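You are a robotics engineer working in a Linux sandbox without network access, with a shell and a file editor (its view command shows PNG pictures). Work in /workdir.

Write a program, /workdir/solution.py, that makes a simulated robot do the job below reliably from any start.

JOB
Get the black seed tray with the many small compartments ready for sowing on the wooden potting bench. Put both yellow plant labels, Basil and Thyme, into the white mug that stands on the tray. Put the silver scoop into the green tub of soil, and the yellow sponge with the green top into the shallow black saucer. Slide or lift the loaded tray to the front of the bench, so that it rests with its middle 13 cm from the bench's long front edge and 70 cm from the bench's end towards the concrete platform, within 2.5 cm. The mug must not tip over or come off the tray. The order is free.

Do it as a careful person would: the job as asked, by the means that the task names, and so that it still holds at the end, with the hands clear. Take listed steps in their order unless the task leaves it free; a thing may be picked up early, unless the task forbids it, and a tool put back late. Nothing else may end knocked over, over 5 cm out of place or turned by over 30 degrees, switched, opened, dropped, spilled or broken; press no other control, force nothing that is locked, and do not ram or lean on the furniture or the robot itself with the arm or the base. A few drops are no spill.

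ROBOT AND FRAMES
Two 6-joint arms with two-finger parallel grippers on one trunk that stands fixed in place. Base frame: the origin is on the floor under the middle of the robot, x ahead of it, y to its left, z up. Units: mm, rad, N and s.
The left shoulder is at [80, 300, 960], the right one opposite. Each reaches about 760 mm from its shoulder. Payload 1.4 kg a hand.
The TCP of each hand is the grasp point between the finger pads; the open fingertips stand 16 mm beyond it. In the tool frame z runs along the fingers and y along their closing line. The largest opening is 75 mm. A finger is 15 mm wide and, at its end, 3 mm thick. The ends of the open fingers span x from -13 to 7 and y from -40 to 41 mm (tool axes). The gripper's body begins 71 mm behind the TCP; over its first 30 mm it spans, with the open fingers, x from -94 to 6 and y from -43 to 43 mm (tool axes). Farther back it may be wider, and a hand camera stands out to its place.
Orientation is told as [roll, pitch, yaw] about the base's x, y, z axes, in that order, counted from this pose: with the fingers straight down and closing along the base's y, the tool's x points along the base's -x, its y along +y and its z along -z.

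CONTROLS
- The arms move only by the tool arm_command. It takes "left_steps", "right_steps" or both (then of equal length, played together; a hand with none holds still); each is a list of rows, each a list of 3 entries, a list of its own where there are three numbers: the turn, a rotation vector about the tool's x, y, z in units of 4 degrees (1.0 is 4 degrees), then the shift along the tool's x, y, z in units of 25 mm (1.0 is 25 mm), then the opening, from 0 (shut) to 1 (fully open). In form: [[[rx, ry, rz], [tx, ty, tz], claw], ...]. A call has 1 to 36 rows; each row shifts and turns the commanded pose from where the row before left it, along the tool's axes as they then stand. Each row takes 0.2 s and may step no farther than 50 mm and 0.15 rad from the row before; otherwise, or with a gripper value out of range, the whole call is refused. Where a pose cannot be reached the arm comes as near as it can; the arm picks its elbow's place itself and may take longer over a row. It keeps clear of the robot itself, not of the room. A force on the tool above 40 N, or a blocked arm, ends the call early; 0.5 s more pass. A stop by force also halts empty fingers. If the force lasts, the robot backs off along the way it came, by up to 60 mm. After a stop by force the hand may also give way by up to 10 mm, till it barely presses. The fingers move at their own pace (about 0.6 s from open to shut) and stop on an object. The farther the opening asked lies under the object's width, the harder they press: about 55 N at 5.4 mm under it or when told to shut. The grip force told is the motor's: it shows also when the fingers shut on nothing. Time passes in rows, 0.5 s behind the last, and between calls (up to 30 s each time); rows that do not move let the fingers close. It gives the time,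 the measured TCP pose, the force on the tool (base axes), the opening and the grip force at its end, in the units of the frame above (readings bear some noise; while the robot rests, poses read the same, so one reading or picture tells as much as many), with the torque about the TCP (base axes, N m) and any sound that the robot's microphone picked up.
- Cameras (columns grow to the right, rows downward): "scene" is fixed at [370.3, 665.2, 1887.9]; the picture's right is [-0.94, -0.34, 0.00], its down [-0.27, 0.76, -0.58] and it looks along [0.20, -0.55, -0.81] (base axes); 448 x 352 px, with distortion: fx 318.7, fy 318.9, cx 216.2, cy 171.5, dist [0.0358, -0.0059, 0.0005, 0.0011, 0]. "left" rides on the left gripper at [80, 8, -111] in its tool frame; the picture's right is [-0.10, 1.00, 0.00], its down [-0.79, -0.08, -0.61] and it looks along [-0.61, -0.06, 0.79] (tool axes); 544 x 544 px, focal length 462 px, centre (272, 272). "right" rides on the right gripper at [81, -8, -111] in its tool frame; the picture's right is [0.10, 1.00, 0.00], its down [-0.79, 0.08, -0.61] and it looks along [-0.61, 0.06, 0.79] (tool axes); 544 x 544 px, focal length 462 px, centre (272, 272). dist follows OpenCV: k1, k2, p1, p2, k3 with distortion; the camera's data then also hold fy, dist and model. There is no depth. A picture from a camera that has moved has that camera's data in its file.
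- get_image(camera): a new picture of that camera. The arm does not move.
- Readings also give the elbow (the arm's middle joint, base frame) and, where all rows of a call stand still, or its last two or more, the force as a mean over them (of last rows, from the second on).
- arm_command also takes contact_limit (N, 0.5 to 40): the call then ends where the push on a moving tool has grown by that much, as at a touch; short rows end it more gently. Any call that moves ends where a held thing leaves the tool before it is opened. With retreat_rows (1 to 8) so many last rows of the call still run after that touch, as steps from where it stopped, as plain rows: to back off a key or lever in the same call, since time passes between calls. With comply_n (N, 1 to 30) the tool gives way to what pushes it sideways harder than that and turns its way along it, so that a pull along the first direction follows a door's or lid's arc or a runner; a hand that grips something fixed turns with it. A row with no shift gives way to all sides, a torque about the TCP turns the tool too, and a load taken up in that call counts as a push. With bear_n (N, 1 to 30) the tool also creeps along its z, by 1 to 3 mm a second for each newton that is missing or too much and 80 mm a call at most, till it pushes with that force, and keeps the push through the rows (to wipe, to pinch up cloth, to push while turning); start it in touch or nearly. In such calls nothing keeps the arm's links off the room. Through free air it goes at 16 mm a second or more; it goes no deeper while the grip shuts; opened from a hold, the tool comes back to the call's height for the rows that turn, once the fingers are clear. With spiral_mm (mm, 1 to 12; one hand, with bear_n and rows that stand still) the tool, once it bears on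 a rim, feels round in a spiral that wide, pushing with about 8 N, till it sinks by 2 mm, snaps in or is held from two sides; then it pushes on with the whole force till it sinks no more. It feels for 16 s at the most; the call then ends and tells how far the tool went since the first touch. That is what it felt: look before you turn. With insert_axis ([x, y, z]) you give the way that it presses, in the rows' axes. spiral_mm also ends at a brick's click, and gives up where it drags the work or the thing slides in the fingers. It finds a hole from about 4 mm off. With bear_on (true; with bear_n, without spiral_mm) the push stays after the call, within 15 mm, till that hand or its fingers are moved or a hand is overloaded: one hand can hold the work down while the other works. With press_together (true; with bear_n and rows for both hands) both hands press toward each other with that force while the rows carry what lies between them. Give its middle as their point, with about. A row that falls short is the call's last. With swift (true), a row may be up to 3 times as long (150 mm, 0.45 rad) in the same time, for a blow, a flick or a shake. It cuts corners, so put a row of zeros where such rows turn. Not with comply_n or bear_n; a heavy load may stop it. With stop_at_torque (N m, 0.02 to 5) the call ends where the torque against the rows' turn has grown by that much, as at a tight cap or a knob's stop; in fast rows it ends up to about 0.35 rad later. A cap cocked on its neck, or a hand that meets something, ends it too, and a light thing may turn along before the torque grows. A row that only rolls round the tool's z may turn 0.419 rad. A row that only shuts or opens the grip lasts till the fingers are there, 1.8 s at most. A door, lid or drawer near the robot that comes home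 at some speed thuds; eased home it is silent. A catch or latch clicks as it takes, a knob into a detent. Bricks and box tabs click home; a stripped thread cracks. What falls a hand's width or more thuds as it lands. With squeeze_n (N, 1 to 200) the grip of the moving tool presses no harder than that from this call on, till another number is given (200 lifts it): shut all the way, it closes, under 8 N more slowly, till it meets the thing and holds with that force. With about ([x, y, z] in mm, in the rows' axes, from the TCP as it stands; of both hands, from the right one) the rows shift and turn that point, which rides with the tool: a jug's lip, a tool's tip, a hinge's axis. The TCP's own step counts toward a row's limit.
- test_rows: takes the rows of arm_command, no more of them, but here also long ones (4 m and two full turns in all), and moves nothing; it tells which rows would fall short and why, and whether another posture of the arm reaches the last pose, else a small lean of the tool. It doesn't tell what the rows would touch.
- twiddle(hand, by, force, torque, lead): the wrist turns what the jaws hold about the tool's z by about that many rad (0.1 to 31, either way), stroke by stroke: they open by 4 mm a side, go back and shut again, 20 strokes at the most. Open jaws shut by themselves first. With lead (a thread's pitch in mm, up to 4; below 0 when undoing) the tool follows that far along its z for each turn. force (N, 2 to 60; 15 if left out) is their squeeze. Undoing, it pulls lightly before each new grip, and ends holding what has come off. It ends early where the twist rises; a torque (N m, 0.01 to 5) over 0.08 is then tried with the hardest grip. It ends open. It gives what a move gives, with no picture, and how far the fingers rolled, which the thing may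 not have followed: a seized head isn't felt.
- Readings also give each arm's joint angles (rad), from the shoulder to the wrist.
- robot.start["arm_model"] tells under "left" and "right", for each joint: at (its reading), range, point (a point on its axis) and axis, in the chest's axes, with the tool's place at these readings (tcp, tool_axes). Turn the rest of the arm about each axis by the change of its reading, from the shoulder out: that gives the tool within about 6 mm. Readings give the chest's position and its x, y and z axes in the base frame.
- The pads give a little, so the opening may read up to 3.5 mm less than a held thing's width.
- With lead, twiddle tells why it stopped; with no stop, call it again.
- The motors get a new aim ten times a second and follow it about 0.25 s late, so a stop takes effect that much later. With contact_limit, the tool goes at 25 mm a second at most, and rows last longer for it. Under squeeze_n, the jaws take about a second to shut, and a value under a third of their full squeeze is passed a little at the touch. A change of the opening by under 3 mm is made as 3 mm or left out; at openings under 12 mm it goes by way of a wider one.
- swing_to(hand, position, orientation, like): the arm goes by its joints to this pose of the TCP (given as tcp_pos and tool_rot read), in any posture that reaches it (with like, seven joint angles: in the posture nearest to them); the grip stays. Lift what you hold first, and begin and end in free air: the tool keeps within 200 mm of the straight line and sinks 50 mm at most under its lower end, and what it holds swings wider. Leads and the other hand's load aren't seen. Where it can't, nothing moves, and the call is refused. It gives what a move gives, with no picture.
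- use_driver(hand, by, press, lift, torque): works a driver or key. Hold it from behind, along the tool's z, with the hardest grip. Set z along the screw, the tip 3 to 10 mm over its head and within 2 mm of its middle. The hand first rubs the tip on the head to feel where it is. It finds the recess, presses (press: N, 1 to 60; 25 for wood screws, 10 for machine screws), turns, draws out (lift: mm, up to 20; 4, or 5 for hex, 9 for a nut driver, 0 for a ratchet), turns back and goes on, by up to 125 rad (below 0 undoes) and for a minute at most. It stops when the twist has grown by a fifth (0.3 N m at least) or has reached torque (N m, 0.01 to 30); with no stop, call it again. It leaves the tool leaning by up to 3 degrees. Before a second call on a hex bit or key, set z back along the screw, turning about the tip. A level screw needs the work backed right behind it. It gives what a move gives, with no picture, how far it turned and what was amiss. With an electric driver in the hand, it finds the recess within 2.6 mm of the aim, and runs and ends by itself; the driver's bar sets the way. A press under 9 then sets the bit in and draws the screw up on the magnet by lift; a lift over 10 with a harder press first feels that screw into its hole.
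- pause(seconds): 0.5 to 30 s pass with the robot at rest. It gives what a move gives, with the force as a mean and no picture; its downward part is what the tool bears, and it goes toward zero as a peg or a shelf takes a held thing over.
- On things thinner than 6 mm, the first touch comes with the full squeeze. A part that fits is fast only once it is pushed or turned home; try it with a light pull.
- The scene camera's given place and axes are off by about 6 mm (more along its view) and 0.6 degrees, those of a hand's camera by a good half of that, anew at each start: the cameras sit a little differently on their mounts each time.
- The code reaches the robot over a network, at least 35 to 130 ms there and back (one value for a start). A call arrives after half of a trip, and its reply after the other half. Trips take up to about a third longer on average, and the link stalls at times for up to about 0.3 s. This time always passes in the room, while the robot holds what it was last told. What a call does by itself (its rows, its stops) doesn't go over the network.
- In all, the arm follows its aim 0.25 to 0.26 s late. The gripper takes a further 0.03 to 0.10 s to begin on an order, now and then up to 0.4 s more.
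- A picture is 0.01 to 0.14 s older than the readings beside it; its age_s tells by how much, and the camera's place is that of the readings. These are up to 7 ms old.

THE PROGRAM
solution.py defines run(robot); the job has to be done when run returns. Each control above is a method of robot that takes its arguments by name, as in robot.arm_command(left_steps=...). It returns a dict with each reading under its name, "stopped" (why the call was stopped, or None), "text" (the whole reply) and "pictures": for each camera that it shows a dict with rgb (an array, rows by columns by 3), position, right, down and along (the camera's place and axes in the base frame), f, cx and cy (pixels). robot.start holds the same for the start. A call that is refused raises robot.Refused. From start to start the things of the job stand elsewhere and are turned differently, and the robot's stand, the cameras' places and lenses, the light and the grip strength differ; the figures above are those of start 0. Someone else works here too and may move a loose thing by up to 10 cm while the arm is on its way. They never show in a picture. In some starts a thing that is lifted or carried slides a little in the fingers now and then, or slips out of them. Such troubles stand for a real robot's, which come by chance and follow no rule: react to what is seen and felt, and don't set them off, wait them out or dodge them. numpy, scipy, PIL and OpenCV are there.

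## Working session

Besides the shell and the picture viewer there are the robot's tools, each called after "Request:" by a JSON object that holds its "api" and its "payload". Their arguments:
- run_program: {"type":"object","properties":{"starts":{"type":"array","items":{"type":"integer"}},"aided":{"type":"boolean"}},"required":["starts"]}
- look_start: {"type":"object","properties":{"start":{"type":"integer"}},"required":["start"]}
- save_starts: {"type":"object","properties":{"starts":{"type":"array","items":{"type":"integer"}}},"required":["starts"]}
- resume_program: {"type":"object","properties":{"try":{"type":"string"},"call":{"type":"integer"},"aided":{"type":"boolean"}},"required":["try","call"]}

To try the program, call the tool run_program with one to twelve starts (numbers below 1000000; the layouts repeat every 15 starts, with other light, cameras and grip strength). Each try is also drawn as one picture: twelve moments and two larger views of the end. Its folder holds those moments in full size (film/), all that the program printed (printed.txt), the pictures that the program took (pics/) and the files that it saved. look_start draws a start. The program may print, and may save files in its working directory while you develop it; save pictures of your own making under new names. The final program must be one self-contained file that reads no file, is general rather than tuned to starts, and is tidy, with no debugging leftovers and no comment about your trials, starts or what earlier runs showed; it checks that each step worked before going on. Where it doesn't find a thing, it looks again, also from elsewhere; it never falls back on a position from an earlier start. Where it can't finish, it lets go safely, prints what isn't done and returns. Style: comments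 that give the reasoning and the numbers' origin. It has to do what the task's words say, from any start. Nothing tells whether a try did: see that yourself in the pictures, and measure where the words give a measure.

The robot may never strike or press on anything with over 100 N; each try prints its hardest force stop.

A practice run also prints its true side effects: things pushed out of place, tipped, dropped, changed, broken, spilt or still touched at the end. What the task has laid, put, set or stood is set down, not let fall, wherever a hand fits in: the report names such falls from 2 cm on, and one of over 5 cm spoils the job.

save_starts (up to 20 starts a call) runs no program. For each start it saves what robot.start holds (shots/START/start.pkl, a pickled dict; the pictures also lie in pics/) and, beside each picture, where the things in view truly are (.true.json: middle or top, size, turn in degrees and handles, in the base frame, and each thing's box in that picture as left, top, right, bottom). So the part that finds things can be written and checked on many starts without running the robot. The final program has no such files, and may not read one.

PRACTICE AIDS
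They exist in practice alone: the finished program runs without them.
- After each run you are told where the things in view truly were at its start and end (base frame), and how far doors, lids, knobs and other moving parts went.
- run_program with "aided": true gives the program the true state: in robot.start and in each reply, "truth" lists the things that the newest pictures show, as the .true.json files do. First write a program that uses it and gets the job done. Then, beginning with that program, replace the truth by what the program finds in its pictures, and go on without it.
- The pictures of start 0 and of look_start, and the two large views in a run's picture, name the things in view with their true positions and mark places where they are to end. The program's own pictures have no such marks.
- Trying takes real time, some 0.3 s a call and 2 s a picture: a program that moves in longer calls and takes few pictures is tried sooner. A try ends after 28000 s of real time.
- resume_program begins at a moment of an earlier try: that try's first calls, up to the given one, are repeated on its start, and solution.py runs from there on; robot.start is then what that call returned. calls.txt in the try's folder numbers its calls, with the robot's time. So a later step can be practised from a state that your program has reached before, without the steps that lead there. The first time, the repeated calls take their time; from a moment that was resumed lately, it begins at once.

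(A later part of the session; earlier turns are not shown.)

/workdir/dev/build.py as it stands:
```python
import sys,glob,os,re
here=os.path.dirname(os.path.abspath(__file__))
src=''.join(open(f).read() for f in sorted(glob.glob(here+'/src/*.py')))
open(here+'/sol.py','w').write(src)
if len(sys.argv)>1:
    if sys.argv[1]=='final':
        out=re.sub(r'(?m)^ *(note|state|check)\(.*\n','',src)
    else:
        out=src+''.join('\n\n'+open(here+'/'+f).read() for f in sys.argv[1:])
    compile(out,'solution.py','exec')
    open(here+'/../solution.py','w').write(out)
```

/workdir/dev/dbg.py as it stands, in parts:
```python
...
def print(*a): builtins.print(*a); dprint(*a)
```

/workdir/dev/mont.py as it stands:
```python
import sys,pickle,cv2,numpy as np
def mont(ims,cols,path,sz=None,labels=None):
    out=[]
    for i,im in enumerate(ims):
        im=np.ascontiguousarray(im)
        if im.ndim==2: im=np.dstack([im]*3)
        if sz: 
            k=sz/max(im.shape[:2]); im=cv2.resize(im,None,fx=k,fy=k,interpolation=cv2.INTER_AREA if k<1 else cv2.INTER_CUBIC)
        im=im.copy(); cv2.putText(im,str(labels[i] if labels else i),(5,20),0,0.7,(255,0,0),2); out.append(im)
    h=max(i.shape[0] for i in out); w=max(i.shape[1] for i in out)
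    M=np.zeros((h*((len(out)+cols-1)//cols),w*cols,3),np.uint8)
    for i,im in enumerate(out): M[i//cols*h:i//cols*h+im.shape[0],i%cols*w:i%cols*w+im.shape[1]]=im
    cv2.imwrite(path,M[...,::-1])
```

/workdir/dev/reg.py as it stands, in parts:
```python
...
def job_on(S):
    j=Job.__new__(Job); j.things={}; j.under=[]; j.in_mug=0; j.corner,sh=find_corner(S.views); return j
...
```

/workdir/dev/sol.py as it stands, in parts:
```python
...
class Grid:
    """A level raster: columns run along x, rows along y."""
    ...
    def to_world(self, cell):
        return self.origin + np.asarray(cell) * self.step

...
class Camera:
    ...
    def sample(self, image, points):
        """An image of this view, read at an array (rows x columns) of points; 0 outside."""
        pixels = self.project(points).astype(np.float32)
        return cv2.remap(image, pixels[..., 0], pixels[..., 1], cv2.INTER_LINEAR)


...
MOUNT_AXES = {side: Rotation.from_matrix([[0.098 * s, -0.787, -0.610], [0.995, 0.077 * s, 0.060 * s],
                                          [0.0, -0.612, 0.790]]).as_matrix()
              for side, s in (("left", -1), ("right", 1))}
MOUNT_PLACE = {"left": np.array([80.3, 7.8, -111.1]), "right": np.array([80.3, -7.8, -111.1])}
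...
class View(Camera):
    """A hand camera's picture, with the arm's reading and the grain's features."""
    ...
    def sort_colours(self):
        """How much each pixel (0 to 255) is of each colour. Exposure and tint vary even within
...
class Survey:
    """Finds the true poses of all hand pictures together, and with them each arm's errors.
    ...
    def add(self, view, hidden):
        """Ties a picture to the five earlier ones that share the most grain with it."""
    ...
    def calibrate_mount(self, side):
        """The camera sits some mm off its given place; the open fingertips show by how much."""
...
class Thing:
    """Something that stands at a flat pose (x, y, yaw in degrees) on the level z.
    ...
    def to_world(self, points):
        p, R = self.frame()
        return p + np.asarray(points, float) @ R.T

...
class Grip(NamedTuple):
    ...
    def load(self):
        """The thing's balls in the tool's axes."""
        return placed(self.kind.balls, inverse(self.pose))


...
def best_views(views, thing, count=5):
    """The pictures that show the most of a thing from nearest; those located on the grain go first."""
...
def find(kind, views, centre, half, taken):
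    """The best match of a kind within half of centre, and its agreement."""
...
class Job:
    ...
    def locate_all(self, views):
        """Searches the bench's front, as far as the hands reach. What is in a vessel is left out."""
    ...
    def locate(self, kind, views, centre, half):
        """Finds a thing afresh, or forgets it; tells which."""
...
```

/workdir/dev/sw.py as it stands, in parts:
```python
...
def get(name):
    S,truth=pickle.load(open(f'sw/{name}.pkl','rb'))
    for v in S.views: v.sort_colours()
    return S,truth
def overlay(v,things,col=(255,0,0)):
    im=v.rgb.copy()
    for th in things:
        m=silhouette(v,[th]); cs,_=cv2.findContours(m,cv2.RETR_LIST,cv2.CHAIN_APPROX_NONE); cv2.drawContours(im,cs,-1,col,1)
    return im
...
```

Request:
{"api": "run_program", "payload": {"starts": [67,68,69,70,71,72]}}

```text
start 67: the program ran to its end; ended at 591 s after 287 calls; force stops 0; side effects: none; picture: runs/023_start67/film.png
truly, at the start (base frame, mm): plant label middle [511.0, -268.0, 883.0], turned 3.0 degrees; enamel mug middle [578.0, -55.0, 970.0], turned 0.0 degrees; plant label middle [494.0, -295.0, 881.0], turned -75.0 degrees; soil scoop middle [479.0, 242.0, 901.0], turned 89.0 degrees; green soil tub middle [665.0, 337.0, 926.0], turned 168.0 degrees; sponge middle [679.0, -244.0, 896.0]; black pot saucer middle [630.0, -450.0, 892.0], turned 0.0 degrees; seed tray middle [583.0, -10.0, 905.0], turned 6.0 degrees; potting bench top top [760.0, -230.0, 880.0], turned -90.0 degrees; hand brush middle [540.0, -650.0, 919.0], turned -88.0 degrees; right potting bench drawer middle [680.0, -552.0, 741.0], slid to -0.0 (shut 0.0, open 385.0)
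truly, at the end (base frame, mm): plant label middle [566.0, -223.0, 976.0], turned -101.0 degrees; enamel mug middle [584.0, -225.0, 970.0], turned 3.0 degrees; plant label middle [563.0, -227.0, 979.0], turned -82.0 degrees; soil scoop middle [479.0, 242.0, 901.0], turned 89.0 degrees; green soil tub middle [665.0, 337.0, 926.0], turned 168.0 degrees; sponge middle [628.0, -449.0, 900.0]; black pot saucer middle [630.0, -450.0, 892.0], turned 0.0 degrees; seed tray middle [586.0, -178.0, 905.0], turned 10.0 degrees; potting bench top top [760.0, -230.0, 880.0], turned -90.0 degrees; hand brush middle [540.0, -650.0, 919.0], turned -88.0 degrees
truly, parts that move: right potting bench drawer slides from 0 (shut) to 385 (open) mm: -0 at the start, -0 to -0 on the way, -0 at the end; left potting bench drawer slides from 0 (shut) to 385 (open) mm: 0 at the start, 0 to 0 on the way, 0 at the end; small spray bottle trigger turns from 0 (shut) to 20 (open) degrees: -0 at the start, -0 to -0 on the way, -0 at the end; desk fan speed dial turns from 0 (shut) to 120 (open) degrees: 0 at the start, 0 to 0 on the way, 0 at the end
Looking again, as the tray did not arrive.
The job is done.

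start 68: the program ran to its end; ended at 581 s after 275 calls; force stops 0; side effects: none; picture: runs/023_start68/film.png
truly, at the start (base frame, mm): plant label middle [509.0, -170.0, 883.0], turned -2.0 degrees; enamel mug middle [645.0, 35.0, 970.0], turned 0.0 degrees; plant label middle [520.0, -230.0, 881.0], turned 0.0 degrees; soil scoop middle [495.0, 390.0, 901.0], turned 90.0 degrees; green soil tub middle [650.0, 410.0, 926.0], turned 0.0 degrees; sponge middle [650.0, -200.0, 896.0]; black pot saucer middle [630.0, -350.0, 892.0], turned 0.0 degrees; seed tray middle [650.0, 80.0, 905.0], turned 6.0 degrees; hand brush middle [540.0, -550.0, 919.0], turned -88.0 degrees; left potting bench drawer middle [680.0, 193.0, 741.0], slid to 0.0 (shut 0.0, open 385.0); right potting bench drawer middle [680.0, -452.0, 741.0], slid to -0.0 (shut 0.0, open 385.0)
truly, at the end (base frame, mm): enamel mug middle [585.0, -124.0, 970.0], turned 2.0 degrees; plant label middle [566.0, -122.0, 977.0], turned -120.0 degrees; soil scoop middle [641.0, 442.0, 951.0], turned 99.0 degrees; green soil tub middle [650.0, 410.0, 926.0], turned 0.0 degrees; sponge middle [634.0, -351.0, 900.0]; black pot saucer middle [630.0, -350.0, 892.0], turned 0.0 degrees; seed tray middle [588.0, -77.0, 905.0], turned 8.0 degrees; potting bench top top [760.0, -130.0, 880.0], turned -90.0 degrees; hand brush middle [540.0, -550.0, 919.0], turned -88.0 degrees
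truly, parts that move: left potting bench drawer slides from 0 (shut) to 385 (open) mm: 0 at the start, 0 to 0 on the way, 0 at the end; right potting bench drawer slides from 0 (shut) to 385 (open) mm: -0 at the start, -0 to -0 on the way, -0 at the end; desk fan vanes turns from 0 (shut) to 180 (open) degrees: 0 at the start, 0 to 0 on the way, 0 at the end; small spray bottle trigger turns from 0 (shut) to 20 (open) degrees: -0 at the start, -0 to -0 on the way, -0 at the end; desk fan speed dial turns from 0 (shut) to 120 (open) degrees: 0 at the start, 0 to 0 on the way, 0 at the end
The job is done.

start 69: the program ran to its end; ended at 573 s after 257 calls; force stops 0; side effects: none; picture: runs/023_start69/film.png
truly, at the start (base frame, mm): plant label middle [562.0, -170.0, 883.0], turned 3.0 degrees; enamel mug middle [630.0, 54.0, 970.0], turned 0.0 degrees; plant label middle [545.0, -223.0, 881.0], turned -16.0 degrees; soil scoop middle [545.0, 390.0, 901.0], turned 90.0 degrees; green soil tub middle [710.0, 370.0, 926.0], turned 1.0 degrees; sponge middle [706.0, -110.0, 896.0]; black pot saucer middle [680.0, -350.0, 892.0], turned 0.0 degrees; seed tray middle [635.0, 99.0, 905.0], turned 6.0 degrees; potting bench top top [810.0, -130.0, 880.0], turned -90.0 degrees; hand brush middle [590.0, -550.0, 919.0], turned -88.0 degrees; left potting bench drawer middle [730.0, 193.0, 741.0], slid to 0.0 (shut 0.0, open 385.0); right potting bench drawer middle [730.0, -452.0, 741.0], slid to -0.0 (shut 0.0, open 385.0)
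truly, at the end (base frame, mm): plant label middle [609.0, -119.0, 978.0], turned -99.0 degrees; enamel mug middle [630.0, -119.0, 970.0], turned 4.0 degrees; plant label middle [613.0, -117.0, 977.0], turned -111.0 degrees; soil scoop middle [706.0, 403.0, 952.0], turned 92.0 degrees; green soil tub middle [710.0, 370.0, 926.0], turned 1.0 degrees; sponge middle [677.0, -354.0, 900.0]; black pot saucer middle [680.0, -350.0, 892.0], turned 0.0 degrees; seed tray middle [630.0, -73.0, 905.0], turned 11.0 degrees; hand brush middle [590.0, -553.0, 919.0], turned -88.0 degrees
truly, parts that move: left potting bench drawer slides from 0 (shut) to 385 (open) mm: 0 at the start, 0 to 0 on the way, 0 at the end; right potting bench drawer slides from 0 (shut) to 385 (open) mm: -0 at the start, -0 to -0 on the way, -0 at the end; small spray bottle trigger turns from 0 (shut) to 20 (open) degrees: -0 at the start, -0 to -0 on the way, -0 at the end; desk fan speed dial turns from 0 (shut) to 120 (open) degrees: 0 at the start, 0 to 0 on the way, 0 at the end
Looking again, as the tray did not arrive.
The job is done.

start 70: the program ran to its end; ended at 526 s after 248 calls; force stops 0; side effects: none; picture: runs/023_start70/film.png
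truly, at the start (base frame, mm): plant label middle [509.0, -120.0, 883.0], turned -2.0 degrees; enamel mug middle [645.0, 85.0, 970.0], turned 0.0 degrees; plant label middle [520.0, -180.0, 881.0], turned 0.0 degrees; soil scoop middle [495.0, 440.0, 901.0], turned 90.0 degrees; green soil tub middle [650.0, 460.0, 926.0], turned 0.0 degrees; sponge middle [650.0, -150.0, 896.0]; black pot saucer middle [630.0, -300.0, 892.0], turned 0.0 degrees; seed tray middle [650.0, 130.0, 905.0], turned 6.0 degrees; potting bench top top [760.0, -80.0, 880.0], turned -90.0 degrees; hand brush middle [540.0, -500.0, 919.0], turned -88.0 degrees; left potting bench drawer middle [680.0, 243.0, 741.0], slid to 0.0 (shut 0.0, open 385.0); right potting bench drawer middle [680.0, -402.0, 741.0], slid to -0.0 (shut 0.0, open 385.0)
truly, at the end (base frame, mm): plant label middle [564.0, -69.0, 979.0], turned -103.0 degrees; enamel mug middle [584.0, -72.0, 970.0], turned 1.0 degrees; plant label middle [566.0, -75.0, 976.0], turned -86.0 degrees; soil scoop middle [495.0, 440.0, 901.0], turned 90.0 degrees; green soil tub middle [650.0, 460.0, 926.0], turned 0.0 degrees; sponge middle [633.0, -300.0, 900.0]; black pot saucer middle [630.0, -300.0, 892.0], turned 0.0 degrees; seed tray middle [588.0, -26.0, 905.0], turned 7.0 degrees; potting bench top top [760.0, -80.0, 880.0], turned -90.0 degrees; hand brush middle [540.0, -500.0, 919.0], turned -88.0 degrees
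truly, parts that move: left potting bench drawer slides from 0 (shut) to 385 (open) mm: 0 at the start, 0 to 0 on the way, 0 at the end; right potting bench drawer slides from 0 (shut) to 385 (open) mm: -0 at the start, -0 to -0 on the way, -0 at the end; desk fan speed dial turns from 0 (shut) to 120 (open) degrees: 0 at the start, 0 to 0 on the way, 0 at the end; desk fan vanes turns from 0 (shut) to 180 (open) degrees: 0 at the start, 0 to 0 on the way, 0 at the end; small spray bottle trigger turns from 0 (shut) to 20 (open) degrees: -0 at the start, -0 to -0 on the way, -0 at the end
The job is done.

start 71: the program ran to its end; ended at 538 s after 257 calls; force stops 0; side effects: none; picture: runs/023_start71/film.png
truly, at the start (base frame, mm): plant label middle [510.0, -170.0, 884.0], turned 0.0 degrees; enamel mug middle [595.0, 43.0, 970.0], turned 0.0 degrees; plant label middle [519.0, -202.0, 881.0], turned 6.0 degrees; soil scoop middle [490.0, 443.0, 901.0], turned 86.0 degrees; green soil tub middle [678.0, 423.0, 926.0], turned -179.0 degrees; sponge middle [693.0, -132.0, 896.0]; black pot saucer middle [630.0, -350.0, 892.0], turned 0.0 degrees; seed tray middle [600.0, 88.0, 905.0], turned 6.0 degrees; potting bench top top [760.0, -130.0, 880.0], turned -90.0 degrees; left potting bench drawer middle [680.0, 193.0, 741.0], slid to 0.0 (shut 0.0, open 385.0); right potting bench drawer middle [680.0, -452.0, 741.0], slid to -0.0 (shut 0.0, open 385.0)
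truly, at the end (base frame, mm): plant label middle [571.0, -128.0, 976.0], turned -15.0 degrees; enamel mug middle [586.0, -124.0, 970.0], turned 1.0 degrees; soil scoop middle [666.0, 462.0, 954.0], turned 105.0 degrees; green soil tub middle [678.0, 423.0, 926.0], turned -179.0 degrees; sponge middle [630.0, -349.0, 900.0]; black pot saucer middle [630.0, -350.0, 892.0], turned 0.0 degrees; seed tray middle [590.0, -79.0, 905.0], turned 7.0 degrees; potting bench top top [760.0, -130.0, 880.0], turned -90.0 degrees; hand brush middle [540.0, -550.0, 919.0], turned -88.0 degrees
truly, parts that move: left potting bench drawer slides from 0 (shut) to 385 (open) mm: 0 at the start, 0 to 0 on the way, 0 at the end; right potting bench drawer slides from 0 (shut) to 385 (open) mm: -0 at the start, -0 to -0 on the way, -0 at the end; desk fan vanes turns from 0 (shut) to 180 (open) degrees: 0 at the start, 0 to 0 on the way, 0 at the end; desk fan speed dial turns from 0 (shut) to 120 (open) degrees: 0 at the start, 0 to 0 on the way, 0 at the end; small spray bottle trigger turns from 0 (shut) to 20 (open) degrees: -0 at the start, -0 to -0 on the way, -0 at the end
The job is done.

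start 72: the program ran to its end; ended at 578 s after 275 calls; force stops 0; side effects: none; picture: runs/023_start72/film.png
truly, at the start (base frame, mm): plant label middle [510.0, -170.0, 883.0], turned 0.0 degrees; enamel mug middle [645.0, 35.0, 970.0], turned 0.0 degrees; plant label middle [552.0, -164.0, 881.0], turned 145.0 degrees; soil scoop middle [495.0, 390.0, 901.0], turned 90.0 degrees; green soil tub middle [658.0, 458.0, 926.0], turned 79.0 degrees; sponge middle [676.0, -192.0, 896.0]; black pot saucer middle [630.0, -350.0, 892.0], turned 0.0 degrees; seed tray middle [650.0, 80.0, 905.0], turned 6.0 degrees; potting bench top top [760.0, -130.0, 880.0], turned -90.0 degrees; hand brush middle [540.0, -550.0, 919.0], turned -88.0 degrees; left potting bench drawer middle [680.0, 193.0, 741.0], slid to 0.0 (shut 0.0, open 385.0); right potting bench drawer middle [680.0, -452.0, 741.0], slid to -0.0 (shut 0.0, open 385.0)
truly, at the end (base frame, mm): plant label middle [571.0, -125.0, 976.0], turned -112.0 degrees; enamel mug middle [589.0, -126.0, 970.0], turned 2.0 degrees; plant label middle [569.0, -133.0, 982.0], turned -67.0 degrees; soil scoop middle [648.0, 493.0, 952.0], turned 102.0 degrees; green soil tub middle [658.0, 458.0, 926.0], turned 79.0 degrees; sponge middle [630.0, -348.0, 900.0]; black pot saucer middle [630.0, -350.0, 892.0], turned 0.0 degrees; seed tray middle [591.0, -78.0, 905.0], turned 9.0 degrees; potting bench top top [760.0, -130.0, 880.0], turned -90.0 degrees; hand brush middle [540.0, -550.0, 919.0], turned -88.0 degrees
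truly, parts that move: left potting bench drawer slides from 0 (shut) to 385 (open) mm: 0 at the start, 0 to 0 on the way, 0 at the end; right potting bench drawer slides from 0 (shut) to 385 (open) mm: -0 at the start, -0 to -0 on the way, -0 at the end; desk fan speed dial turns from 0 (shut) to 120 (open) degrees: 0 at the start, 0 to 0 on the way, 0 at the end; desk fan vanes turns from 0 (shut) to 180 (open) degrees: 0 at the start, 0 to 0 on the way, 0 at the end; small spray bottle trigger turns from 0 (shut) to 20 (open) degrees: -0 at the start, -0 to -0 on the way, -0 at the end
Looking again, as the tray did not arrive.
The job is done.
```

```bash
cd /workdir/dev; ls ../runs/023_start67 ../runs/023_start67/pics | head -40; head -c 1500 ../runs/023_start67/calls.txt; cat sw.py; cat reg.py; cat replay.py
```

```text
../runs/023_start67:
calls.txt
film
film.png
pics
printed.txt
solution.py

../runs/023_start67/pics:
000_left.json
000_left.png
000_right.json
000_right.png
000_scene.json
000_scene.png
008_right.json
008_right.png
011_right.json
011_right.png
013_right.json
013_right.png
016_right.json
016_right.png
018_right.json
018_right.png
021_right.json
021_right.png
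023_right.json
023_right.png
026_right.json
026_right.png
028_right.json
028_right.png
032_right.json
032_right.png
034_right.json
034_right.png
038_left.json
038_left.png
041_left.json
1 2.8 s arm_command
2 5.5 s arm_command
3 8.3 s arm_command
4 10.7 s arm_command
5 13.5 s arm_command
6 13.5 s get_image
7 16.5 s arm_command
8 16.6 s get_image
9 19.7 s arm_command
10 19.7 s get_image
11 22.4 s arm_command
12 22.4 s get_image
13 25.0 s arm_command
14 25.1 s get_image
15 29.4 s arm_command
16 29.4 s get_image
17 32.2 s arm_command
18 32.2 s get_image
19 35.3 s arm_command
20 35.4 s get_image
21 38.4 s arm_command
22 38.4 s get_image
23 46.8 s arm_command
24 47.7 s arm_command
25 47.8 s get_image
26 50.7 s arm_command
27 50.8 s get_image
28 56.0 s arm_command
29 58.8 s arm_command
30 58.8 s get_image
31 61.9 s arm_command
32 61.9 s get_image
33 65.0 s arm_command
34 65.1 s get_image
35 67.8 s arm_command
36 67.8 s get_image
37 70.5 s arm_command
38 70.5 s get_image
39 75.0 s arm_command
40 75.0 s get_image
41 77.9 s arm_command
42 78.0 s get_image
43 81.1 s arm_command
44 81.1 s get_image
45 84.1 s arm_command
46 84.2 s get_image
47 92.5 s arm_command
48 93.5 s arm_command
49 93.5 s get_image
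50 96.6 s arm_command
51 96.7 s get_image
52 101.9 s arm_command
53 117.0 s arm_command
54 117.1 s get_image
55 118.1 s arm_command
56 119.7 s arm_command
57 120.9 s arm_command
58 123.8 s arm_command
59 125.0 s arm_command
60 126.2 s arm_command
61 126.2 s get_image
62 130.2 s arm_command
63 132.6 s arm_command
64 133.6 s arm_command
65 133.6 s get_image
66 138.5 s arm_command
67 139.5 s arm_command
68 139.6 s get_image
69 139.8 s get_image
70 141.4 s arm_command
71 142.# sweeps of a run, rebuilt offline and cached (light: no likeness)
from replay import *
import sol,glob,os
sol.note=lambda *a:None
def sweeps(run):
    """index ranges of complete sweeps in a log"""
    P=list(pictures(glob.glob(f'../runs/{run}*/log.pkl')[0])); out=[]; i=0
    while i+22<=len(P):
        if all(P[i+k][0]=='right' for k in range(11)) and all(P[i+11+k][0]=='left' for k in range(11)) and P[i][2]['right_tcp_pos'][2]>1050 and P[i][2]['right_tcp_pos'][1]<-470:
            out.append(P[i:i+22]); i+=22
        else: i+=1
    return out
def build(P):
    S=Survey()
    for k,(side,pic,r,_) in enumerate(P):
        S.add(View(pic,side,rd(r,side),r[side+'_opening']),np.zeros((0,4)))
        if k in (10,21): S.calibrate_mount(side)
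    return S
def cache(run,which=None):
    os.makedirs('sw',exist_ok=True)
    for n,P in enumerate(sweeps(run)):
        f=f'sw/{run}_{n}.pkl'
        if os.path.exists(f) or (which and n not in which): continue
        S=build(P); truth={}
        for x in P:
            t=x[3]; t=t['things'] if isinstance(t,dict) else (t or []); d={}
            for y in t: d.setdefault(y['name'],[]).append(y)
            for k,v in d.items():
                if len(v)>=len(truth.get(k,[])): truth[k]=v
        for v in S.views: v.likeness=None; v.descriptors=None
        S.pairs=[]
        pickle.dump((S,truth),open(f,'wb'))
def get(name):
    S,truth=pickle.load(open(f'sw/{name}.pkl','rb'))
    for v in S.views: v.sort_colours()
    return S,truth
def overlay(v,things,col=(255,0,0)):
    im=v.rgb.copy()
    for th in things:
        m=silhouette(v,[th]); cs,_=cv2.findContours(m,cv2.RETR_LIST,cv2.CHAIN_APPROX_NONE); cv2.drawContours(im,cs,-1,col,1)
    return im
if __name__=='__main__':
    for r in sys.argv[1:]: cache(r)
# regression of the finding over the cached sweeps
from sw import *
NM={Saucer:'black pot saucer',Tub:'green soil tub',Scoop:'soil scoop',Tray:'seed tray',Mug:'enamel mug',Brush:'hand brush',Sponge:'sponge'}
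def job_on(S):
    j=Job.__new__(Job); j.things={}; j.under=[]; j.in_mug=0; j.corner,sh=find_corner(S.views); return j
def report(name):
    S,T=get(name); j=job_on(S); Q={}
    def note(*a):
        if a[0]!='filled': Q[a[0]]=a[-1]
    sol.note=note; t=time.time(); j.locate_all(S.views)
    off=j.things[Tray].xy-T['seed tray'][0]['centre'][:2] if Tray in j.things else 0; out=[]
    for k,nm in NM.items():
        q=Q.get(k.name,0); x=T.get(nm,[None])[0]
        if k not in j.things: out.append('%s -%.2f%s'%(k.name[:3],q,'' if k is Scoop and x['centre'][2]>930 else '!!')); continue
        d=np.linalg.norm(j.things[k].xy-off-x['centre'][:2]+[16*(k is Mug),0]) if x else 0
        dy=wrap(j.things[k].yaw-x['yaw']) if k is Scoop else 0
        out.append('%s %.2f%s'%(k.name[:3],q,'(%.0f,%.0f)!!'%(d,dy) if d>14 or abs(dy)>6 else ''))
    L=([j.things[Label]]+j.under) if Label in j.things else []; TL=[x for x in T['plant label'] if x['centre'][2]<920]
    err=[round(min([np.linalg.norm(l.xy-off-x['centre'][:2]) for x in TL]+[999])) for l in L]
    print(name[9:],*out,'L%d/%d %.2f'%(len(L),len(TL),Q['labels']),err,'mug',j.in_mug,'!!' if len(L)!=len(TL) or max(err+[0])>10 else '',flush=True)
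if __name__=='__main__':
    names=sorted(os.path.basename(f)[:-4] for f in glob.glob('sw/*%s*.pkl'%(sys.argv[3] if len(sys.argv)>3 else '')))
    for n in names[int(sys.argv[1])::int(sys.argv[2])]: report(n)
from sol import *
import pickle,time,sys
from mont import mont
np.set_printoptions(suppress=True,linewidth=200,precision=1)
def rd(r,side): return (np.array(r[side+'_tcp_pos']),Rotation.from_euler('xyz',r[side+'_tool_rot']).as_matrix()@FINGERS_DOWN)
def load(path):
    out=[]; f=open(path,'rb')
    while True:
        try: x=pickle.load(f)
        except Exception: break
        if isinstance(x,list): return x
        out.append(x)
    return out
def pictures(path):
    l=load(path); last=l[0][2]
    for n,kw,r in l[1:]:
        if 'left_tcp_pos' in r: last=r
        if n=='get_image': yield kw['camera'],r['pictures'][kw['camera']],last,r.get('truth')
```

View /workdir/runs/023_start67/film.png

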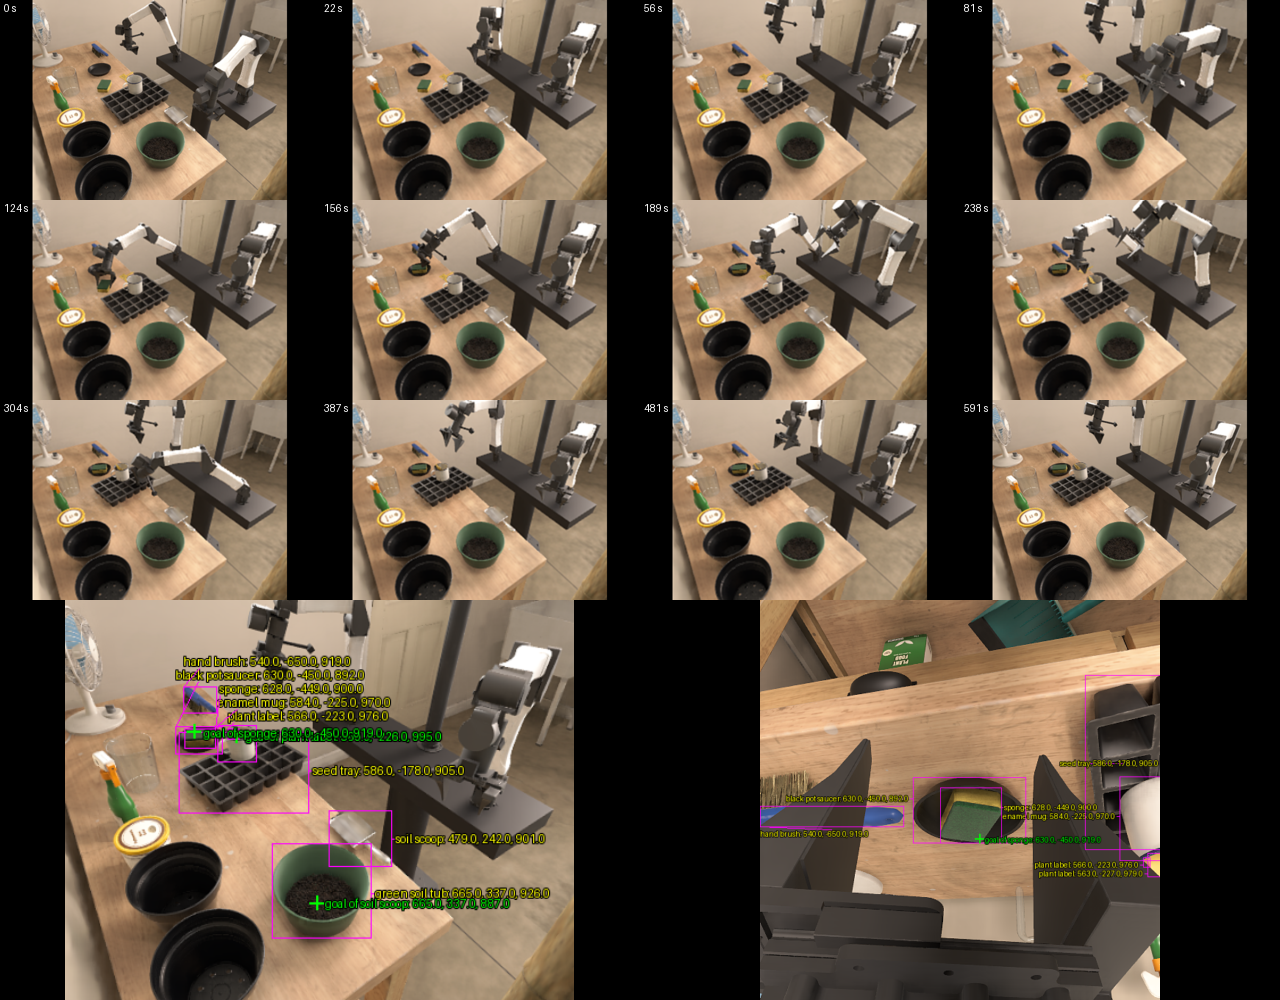

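```bash
cd /workdir/dev; python3 build.py; cat ../runs/023_start67/pics/008_right.json | head -c 900; echo; cat > frompics.py <<'EOF'
# sweeps rebuilt from the pics folder of an unaided run
from sw import *
import json
from PIL import Image
def pics(run):
    for f in sorted(glob.glob(f'../runs/{run}/pics/*.png'),key=lambda f:int(os.path.basename(f).split('_')[0])):
        n,side=os.path.basename(f)[:-4].split('_')
        if int(n)==0 or side=='scene': continue
        d=json.load(open(f[:-4]+'.json')); d['rgb']=np.asarray(Image.open(f).convert('RGB'))
        A=np.array([d['right'],d['down'],d['along']]).T; R=A@MOUNT_AXES[side].T
        R=Rotation.from_matrix(R).as_matrix()
        yield int(n),side,d,(np.array(d['position'])-R@MOUNT_PLACE[side],R)
def sweeps2(run):
    P=list(pics(run)); out=[]; i=0
    while i+22<=len(P):
        if all(P[i+k][1]=='right' for k in range(11)) and all(P[i+11+k][1]=='left' for k in range(11)) and P[i][3][0][2]>1050 and P[i][3][0][1]<-470:
            out.append(P[i:i+22]); i+=22
        else: i+=1
    return out
def build2(P):
    S=Survey()
    for k,(n,side,d,reading) in enumerate(P):
        S.add(View(d,side,reading,75.0),np.zeros((0,4))); S.views[-1].n=n
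        if k in (10,21): S.calibrate_mount(side)
    return S
def cache2(run):
    os.makedirs('sw2',exist_ok=True)
    for n,P in enumerate(sweeps2(run)):
        f=f'sw2/{run}_{n}.pkl'
        if os.path.exists(f): continue
        S=build2(P)
        for v in S.views: v.likeness=None; v.descriptors=None
        S.pairs=[]
        pickle.dump((S,{}),open(f,'wb'))
def get2(name):
    S,truth=pickle.load(open(f'sw2/{name}.pkl','rb'))
    for v in S.views: v.sort_colours()
    return S
if __name__=='__main__':
    for r in sys.argv[1:]: cache2(r)
EOF
(timeout 500 python3 frompics.py 023_start67 & timeout 500 python3 frompics.py 023_start70; wait); ls sw2; ls sw | wc -l
```

```text
{"position": [277.3, -453.5, 1148.5], "right": [0.4504, 0.892, -0.0381], "down": [0.4631, -0.197, 0.8641], "along": [0.7633, -0.4068, -0.5019], "f": 461.9, "cx": 272.0, "cy": 272.0, "age_s": 0.02}
023_start67_0.pkl
023_start67_1.pkl
023_start67_2.pkl
023_start70_0.pkl
023_start70_1.pkl
103
```

```bash
cd /workdir/dev; cat mont.py; cat > u1.py <<'EOF'
from frompics import *
from reg import job_on
ims=[]
for name in ['023_start67_0','023_start70_0']:
    S=get2(name); j=job_on(S); sol.note=lambda *a:print(name,*a)
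    j.locate_all(S.views)
    tub=j.things[Tub]
    for v in best_views(S.views,tub)[:4]:
        im=overlay(v,[tub]); ims.append(im)
    for v in best_views(S.views,tub)[:4]:
        ims.append(np.dstack([v.likeness['silver'],v.likeness['green']//2,v.likeness['wood']//3]))
rows=[np.hstack([cv2.resize(i,(400,400)) for i in ims[k:k+4]]) for k in range(0,16,4)]
Image.fromarray(np.vstack(rows)).save('a.png')
EOF
python3 u1.py
```

```text
import sys,pickle,cv2,numpy as np
def mont(ims,cols,path,sz=None,labels=None):
    out=[]
    for i,im in enumerate(ims):
        im=np.ascontiguousarray(im)
        if im.ndim==2: im=np.dstack([im]*3)
        if sz: 
            k=sz/max(im.shape[:2]); im=cv2.resize(im,None,fx=k,fy=k,interpolation=cv2.INTER_AREA if k<1 else cv2.INTER_CUBIC)
        im=im.copy(); cv2.putText(im,str(labels[i] if labels else i),(5,20),0,0.7,(255,0,0),2); out.append(im)
    h=max(i.shape[0] for i in out); w=max(i.shape[1] for i in out)
    M=np.zeros((h*((len(out)+cols-1)//cols),w*cols,3),np.uint8)
    for i,im in enumerate(out): M[i//cols*h:i//cols*h+im.shape[0],i%cols*w:i%cols*w+im.shape[1]]=im
    cv2.imwrite(path,M[...,::-1])
023_start67_0 tray [ 582.3   -8.2 -173.6] 0.7040223347385022
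023_start67_0 mug [564.9 -53.6   0. ] 0.5819064611789934
023_start67_0 tub [665.9 339.8   0. ] 0.6937961770719021
023_start67_0 saucer [ 631.4 -448.4    0. ] 0.9522028272423058
023_start67_0 brush [ 542.4 -658.    91.5] 0.6429768562371719
023_start67_0 filled saucer [0. 0. 0. 0. 0.]
023_start67_0 sponge [ 681.  -242.1   51. ] 0.9445623761945725
023_start67_0 filled tub [0.2 4.2 0.  5.2 4.3]
023_start67_0 filled mug [0. 0. 0. 0. 0.]
023_start67_0 labels [array([ 496.2, -293.7,   15.2]), array([ 515. , -267.6,   94.8])] 0.9397870844871805
023_start70_0 tray [635.4 128.1   5.9] 0.8278845460732038
023_start70_0 mug [618.   83.3   0. ] 0.528349272447578
023_start70_0 tub [638.5 459.3   0. ] 0.7986817174665441
023_start70_0 saucer [ 612.7 -302.7    0. ] 0.9475038440008485
023_start70_0 brush [ 517.2 -507.2   89. ] 0.7383987005558259
023_start70_0 filled saucer [0. 0. 0. 0. 0.]
023_start70_0 sponge [ 635.3 -152.9    0. ] 0.9872769285143794
023_start70_0 filled tub [3.  4.7 0.1 5.7]
023_start70_0 filled mug [0. 0. 0. 0. 0.]
023_start70_0 labels [array([ 495.1, -121.8,   89. ]), array([ 505.4, -182.1,   89.8])] 0.9795085275111673
```

View /workdir/dev/a.png

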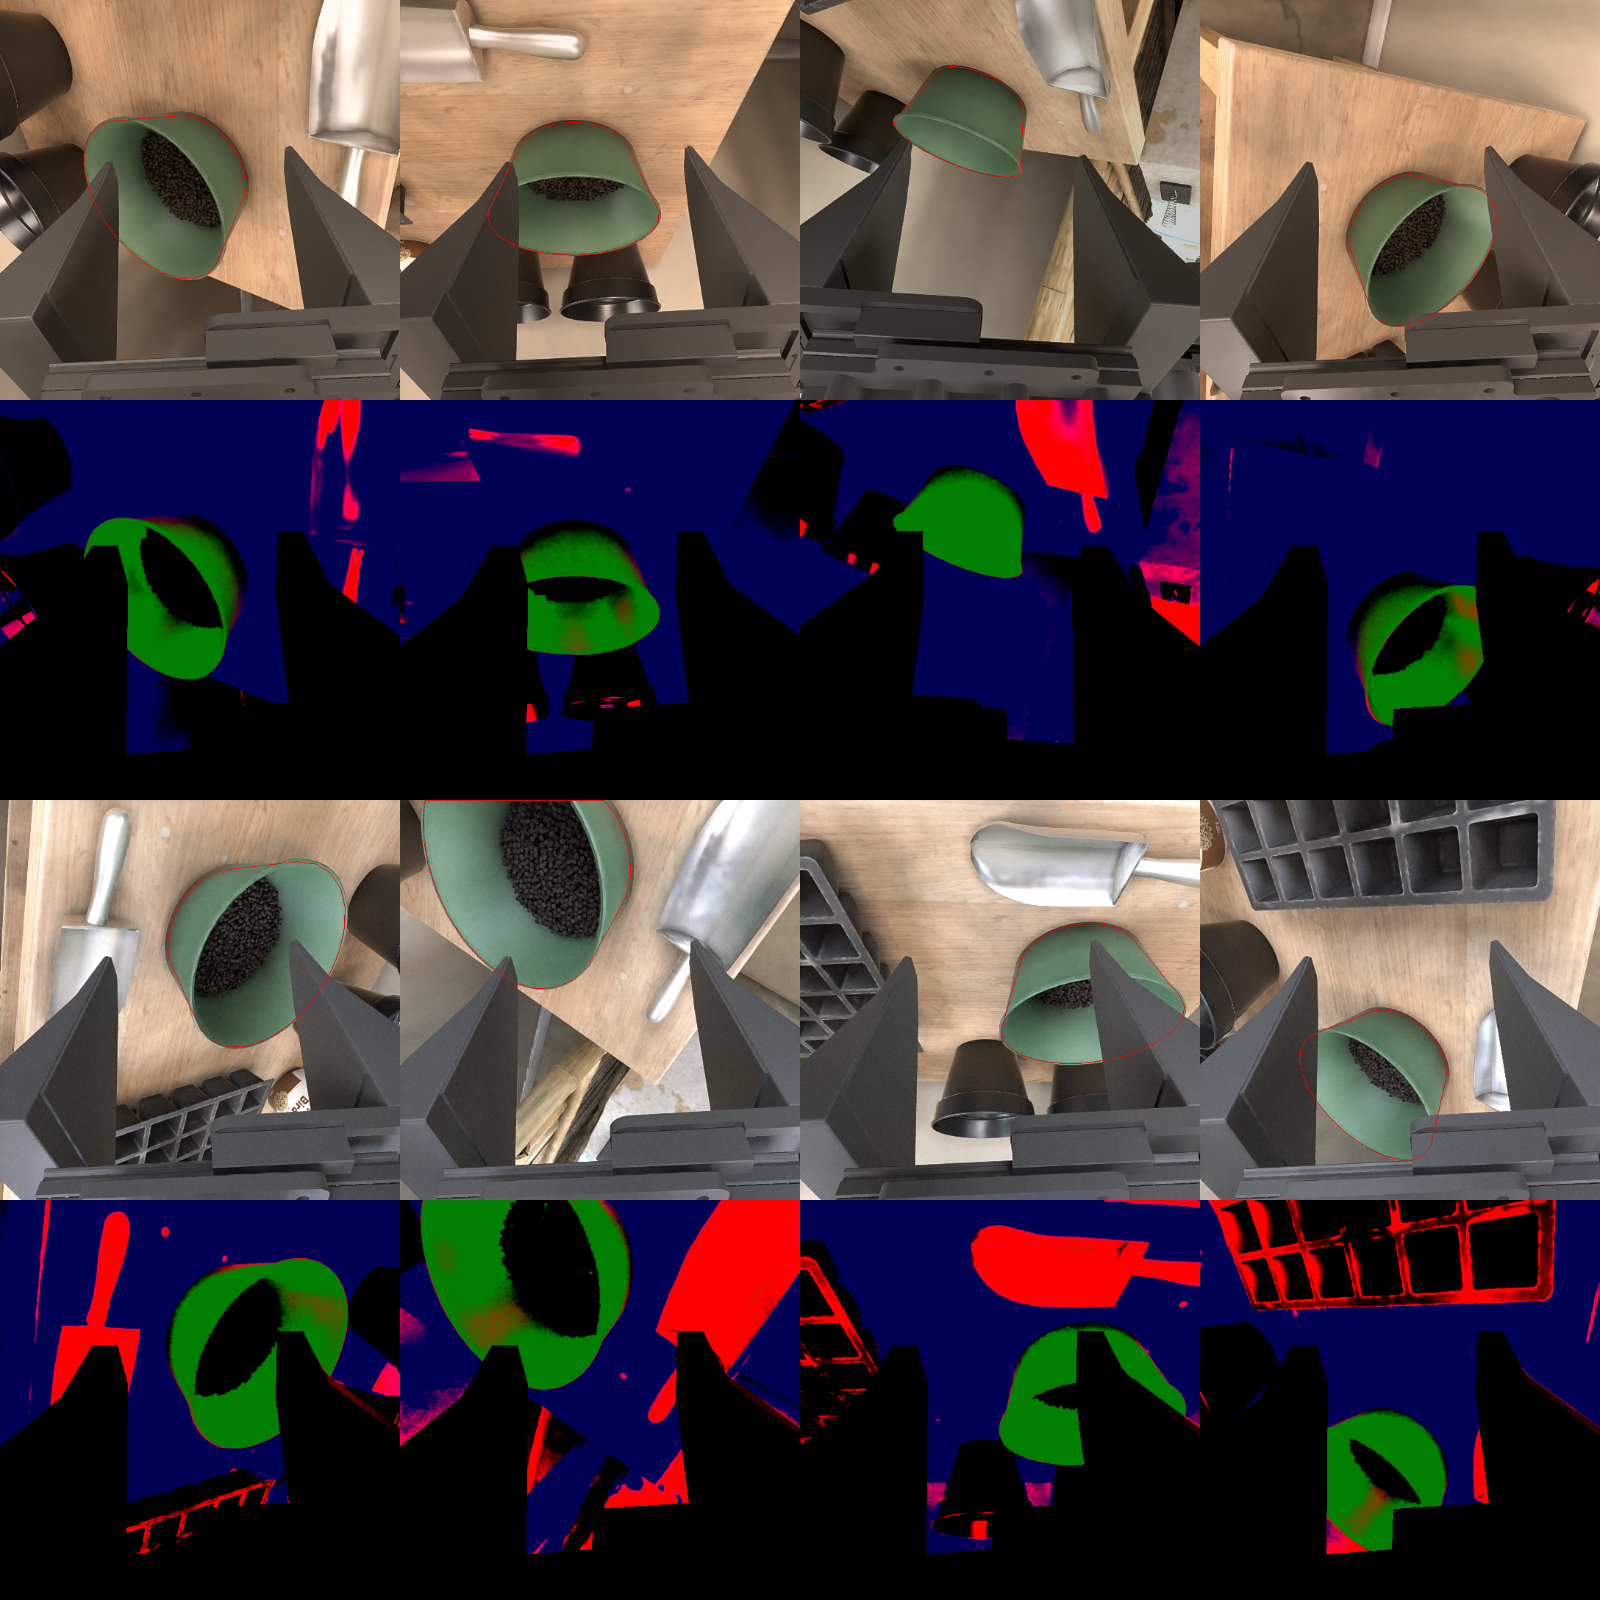

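```bash
cd /workdir/dev; ls sw | sed 's/_[0-9]*.pkl//' | sort | uniq -c | awk '{printf "%s(%s) ", $2,$1}'; echo; ls ../runs | tr '\n' ' '; df -h /workdir | tail -1
```

```text
014_start30(2) 014_start31(3) 014_start32(2) 014_start33(2) 014_start34(2) 015_start35(7) 015_start38(2) 015_start39(3) 015_start40(6) 015_start41(6) 015_start42(7) 015_start43(3) 015_start44(4) 016_start36(3) 016_start37(2) 016_start40(4) 017_start30(5) 017_start31(5) 017_start32(5) 017_start33(6) 017_start34(6) 017_start38(5) 019_start45(1) 019_start46(10) 019_start47(1) 019_start53(1) 
007_start15 007_start16 007_start17 007_start18 007_start19 007_start20 007_start21 007_start22 008_start23 008_start24 008_start25 008_start26 008_start27 008_start28 008_start29 009_start15 009_start18 010_start17 010_start19 011_start17 011_start19 012_start17 012_start19 013_start17 013_start19 013_start20 014_start30 014_start31 014_start32 014_start33 014_start34 015_start35 015_start36 015_start37 015_start38 015_start39 015_start40 015_start41 015_start42 015_start43 015_start44 016_start35 016_start36 016_start37 016_start40 016_start41 016_start43 017_start30 017_start31 017_start32 017_start33 017_start34 017_start38 018_start48 018_start49 018_start50 018_start51 018_start52 018_start56 019_start45 019_start46 019_start47 019_start53 019_start54 019_start55 020_start48 021_start57 021_start58 021_start59 021_start60 021_start61 021_start62 022_start59 022_start60 022_start61 022_start63 022_start64 022_start66 023_start67 023_start68 023_start69 023_start70 023_start71 023_start72 /dev/vda        252G   15G   67G  18% /
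```

```bash
cd /workdir/dev; cat > cacheall.sh <<'EOF'
export OMP_NUM_THREADS=1 OPENBLAS_NUM_THREADS=1
(python3 frompics.py 023_start68 023_start69 023_start71 023_start72; python3 sw.py 018_start48 018_start49 018_start50 018_start51 018_start52 018_start56 021_start57 021_start58 021_start62  019_start54 019_start55) > c1.txt 2>&1 &
(python3 sw.py 022_start59 022_start60 022_start61 022_start63 022_start64 022_start66 015_start36 015_start37 007_start15 007_start16 007_start17 007_start18 007_start19 007_start20 007_start21 007_start22 008_start23 008_start24 008_start25 008_start26 008_start27 008_start28 008_start29) > c2.txt 2>&1 &
wait
EOF
time bash cacheall.sh; cat c1.txt c2.txt; ls sw sw2 | wc -l
```

```text
Traceback (most recent call last):
  File "/workdir/dev/sw.py", line 43, in <module>
    for r in sys.argv[1:]: cache(r)
                           ~~~~~^^^
  File "/workdir/dev/sw.py", line 21, in cache
    for n,P in enumerate(sweeps(run)):
                         ~~~~~~^^^^^
  File "/workdir/dev/sw.py", line 7, in sweeps
    P=list(pictures(glob.glob(f'../runs/{run}*/log.pkl')[0])); out=[]; i=0
                    ~~~~~~~~~~~~~~~~~~~~~~~~~~~~~~~~~~~~^^^
IndexError: list index out of range
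170
real	4m24.847s
user	6m19.231s
sys	0m7.758s
```

```bash
cd /workdir/dev; cat > u2.py <<'EOF'
# for every cached sweep: the things found, and per-view samples of the three mouths
from frompics import *
from reg import job_on
import sys
def one(d,name):
    if d=='sw': S,T=get(name)
    else: S,T=get2(name),{}
    j=job_on(S); sol.note=lambda *a:None
    centre, half = Thing(j.corner).to_world([190, -620, 0]), (185, 580)
    for kind in (Tray, Mug, Tub, Saucer): j.locate(kind,S.views,centre,half)
    taken=[j.things[k] for k in (Tray,Tub) if k in j.things]
    scoop,q=find(Scoop,S.views,centre,half,taken)
    out=dict(T=T,things={k.__name__:t.pose for k,t in j.things.items()},scoop=(scoop and scoop.pose,q),corner=j.corner,mouth={})
    for ves,kind in ((Tub,Scoop),(Mug,Label),(Saucer,Sponge)):
        if ves not in j.things: continue
        vessel=j.things[ves]; mouth, rim = vessel.hollow[1::2]
        points = Grid(vessel.xy, mouth, 2.0).points(vessel.z + rim)
        points = points[np.linalg.norm(points[..., :2] - vessel.xy, axis=2) < mouth - 4][None]
        L=[]
        for v in best_views(S.views,vessel):
            seen=v.sample(v.free,points)[0]
            if seen.mean()>0.3: L.append((S.views.index(v),v.sample(v.likeness[kind.colour],points)[0][seen>0],v.sample(v.rgb,points)[0][seen>0]))
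        out['mouth'][ves.__name__]=L
    return out
os.makedirs('st',exist_ok=True)
names=[(d,os.path.basename(f)[:-4]) for d in ('sw2','sw') for f in sorted(glob.glob(d+'/*.pkl'))]
for d,n in names[int(sys.argv[1])::2]:
    if not os.path.exists(f'st/{n}.pkl'): pickle.dump(one(d,n),open(f'st/{n}.pkl','wb'))
EOF
export OMP_NUM_THREADS=1 OPENBLAS_NUM_THREADS=1; time (timeout 570 python3 u2.py 0 & timeout 570 python3 u2.py 1; wait); ls st | wc -l
```

```text
150
real	9m30.014s
user	18m38.353s
sys	0m11.813s
```

```bash
cd /workdir/dev; export OMP_NUM_THREADS=1 OPENBLAS_NUM_THREADS=1; (timeout 570 python3 u2.py 0 & timeout 570 python3 u2.py 1; wait); cat > u3.py <<'EOF'
import pickle,glob,os,numpy as np
rows=[]
for f in sorted(glob.glob('st/*.pkl')):
    o=pickle.load(open(f,'rb')); n=os.path.basename(f)[:-4]; T=o['T']
    if 'Tub' not in o['mouth']: print(n,'no tub'); continue
    if T: sc=T.get('soil scoop',[None])[0]; z=sc['centre'][2] if sc else 0
    else: z=901 if n.endswith('_0') or '67' in n or '70' in n else 950
    L=o['mouth']['Tub']
    soft=np.mean([l[1].mean()/255 for l in L])*100; hard=[(l[1]>190).mean()*100 for l in L]
    rows.append((z>925,soft,np.mean(hard),np.max(hard),o['scoop'][1],n,z))
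for inn in (False,True):
    R=[r for r in rows if r[0]==inn]; print('in tub' if inn else 'not in',len(R))
    for key,nm in ((1,'soft'),(2,'hard'),(4,'bench q')):
        S=sorted(R,key=lambda r:r[key],reverse=(not inn)!=(key==4))[:7]
        print(' ',nm,[(r[5][9:],round(float(r[key]),2),r[6]) for r in S])
EOF
python3 u3.py
```

```text
not in 116
  soft [('67_2', 3.71, 901), ('70_0', 3.39, 901), ('67_1', 3.38, 901), ('67_0', 2.77, 901), ('70_1', 2.38, 901), ('69_0', 1.0, 901), ('33_2', 0.99, 901.0)]
  hard [('33_2', 0.0, 901.0), ('30_0', 0.0, 901.0), ('31_0', 0.0, 901.0), ('32_0', 0.0, 901.0), ('33_0', 0.0, 901.0), ('34_0', 0.0, 901.0), ('35_0', 0.0, 901.0)]
  bench q [('44_0', 0.25, 901.0), ('44_1', 0.26, 901.0), ('44_2', 0.3, 901.0), ('40_2', 0.32, 901.0), ('30_0', 0.32, 901.0), ('30_2', 0.32, 901.0), ('42_2', 0.32, 901.0)]
in tub 51
  soft [('44_3', 13.64, 953.0), ('39_1', 14.97, 951.0), ('39_2', 16.32, 951.0), ('48_1', 16.84, 953.0), ('43_2', 18.35, 954.0), ('59_1', 18.63, 951.0), ('40_1', 19.13, 952.0)]
  hard [('44_3', 10.8, 953.0), ('39_1', 11.56, 951.0), ('48_1', 12.2, 953.0), ('39_2', 13.55, 951.0), ('59_1', 16.51, 951.0), ('40_2', 16.82, 952.0), ('40_1', 16.84, 952.0)]
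  bench q [('38_1', 0.32, 952.0), ('40_2', 0.31, 952.0), ('64_3', 0.31, 952.0), ('57_2', 0.3, 953.0), ('55_6', 0.3, 951.0), ('55_5', 0.3, 951.0), ('49_1', 0.3, 951.0)]
```

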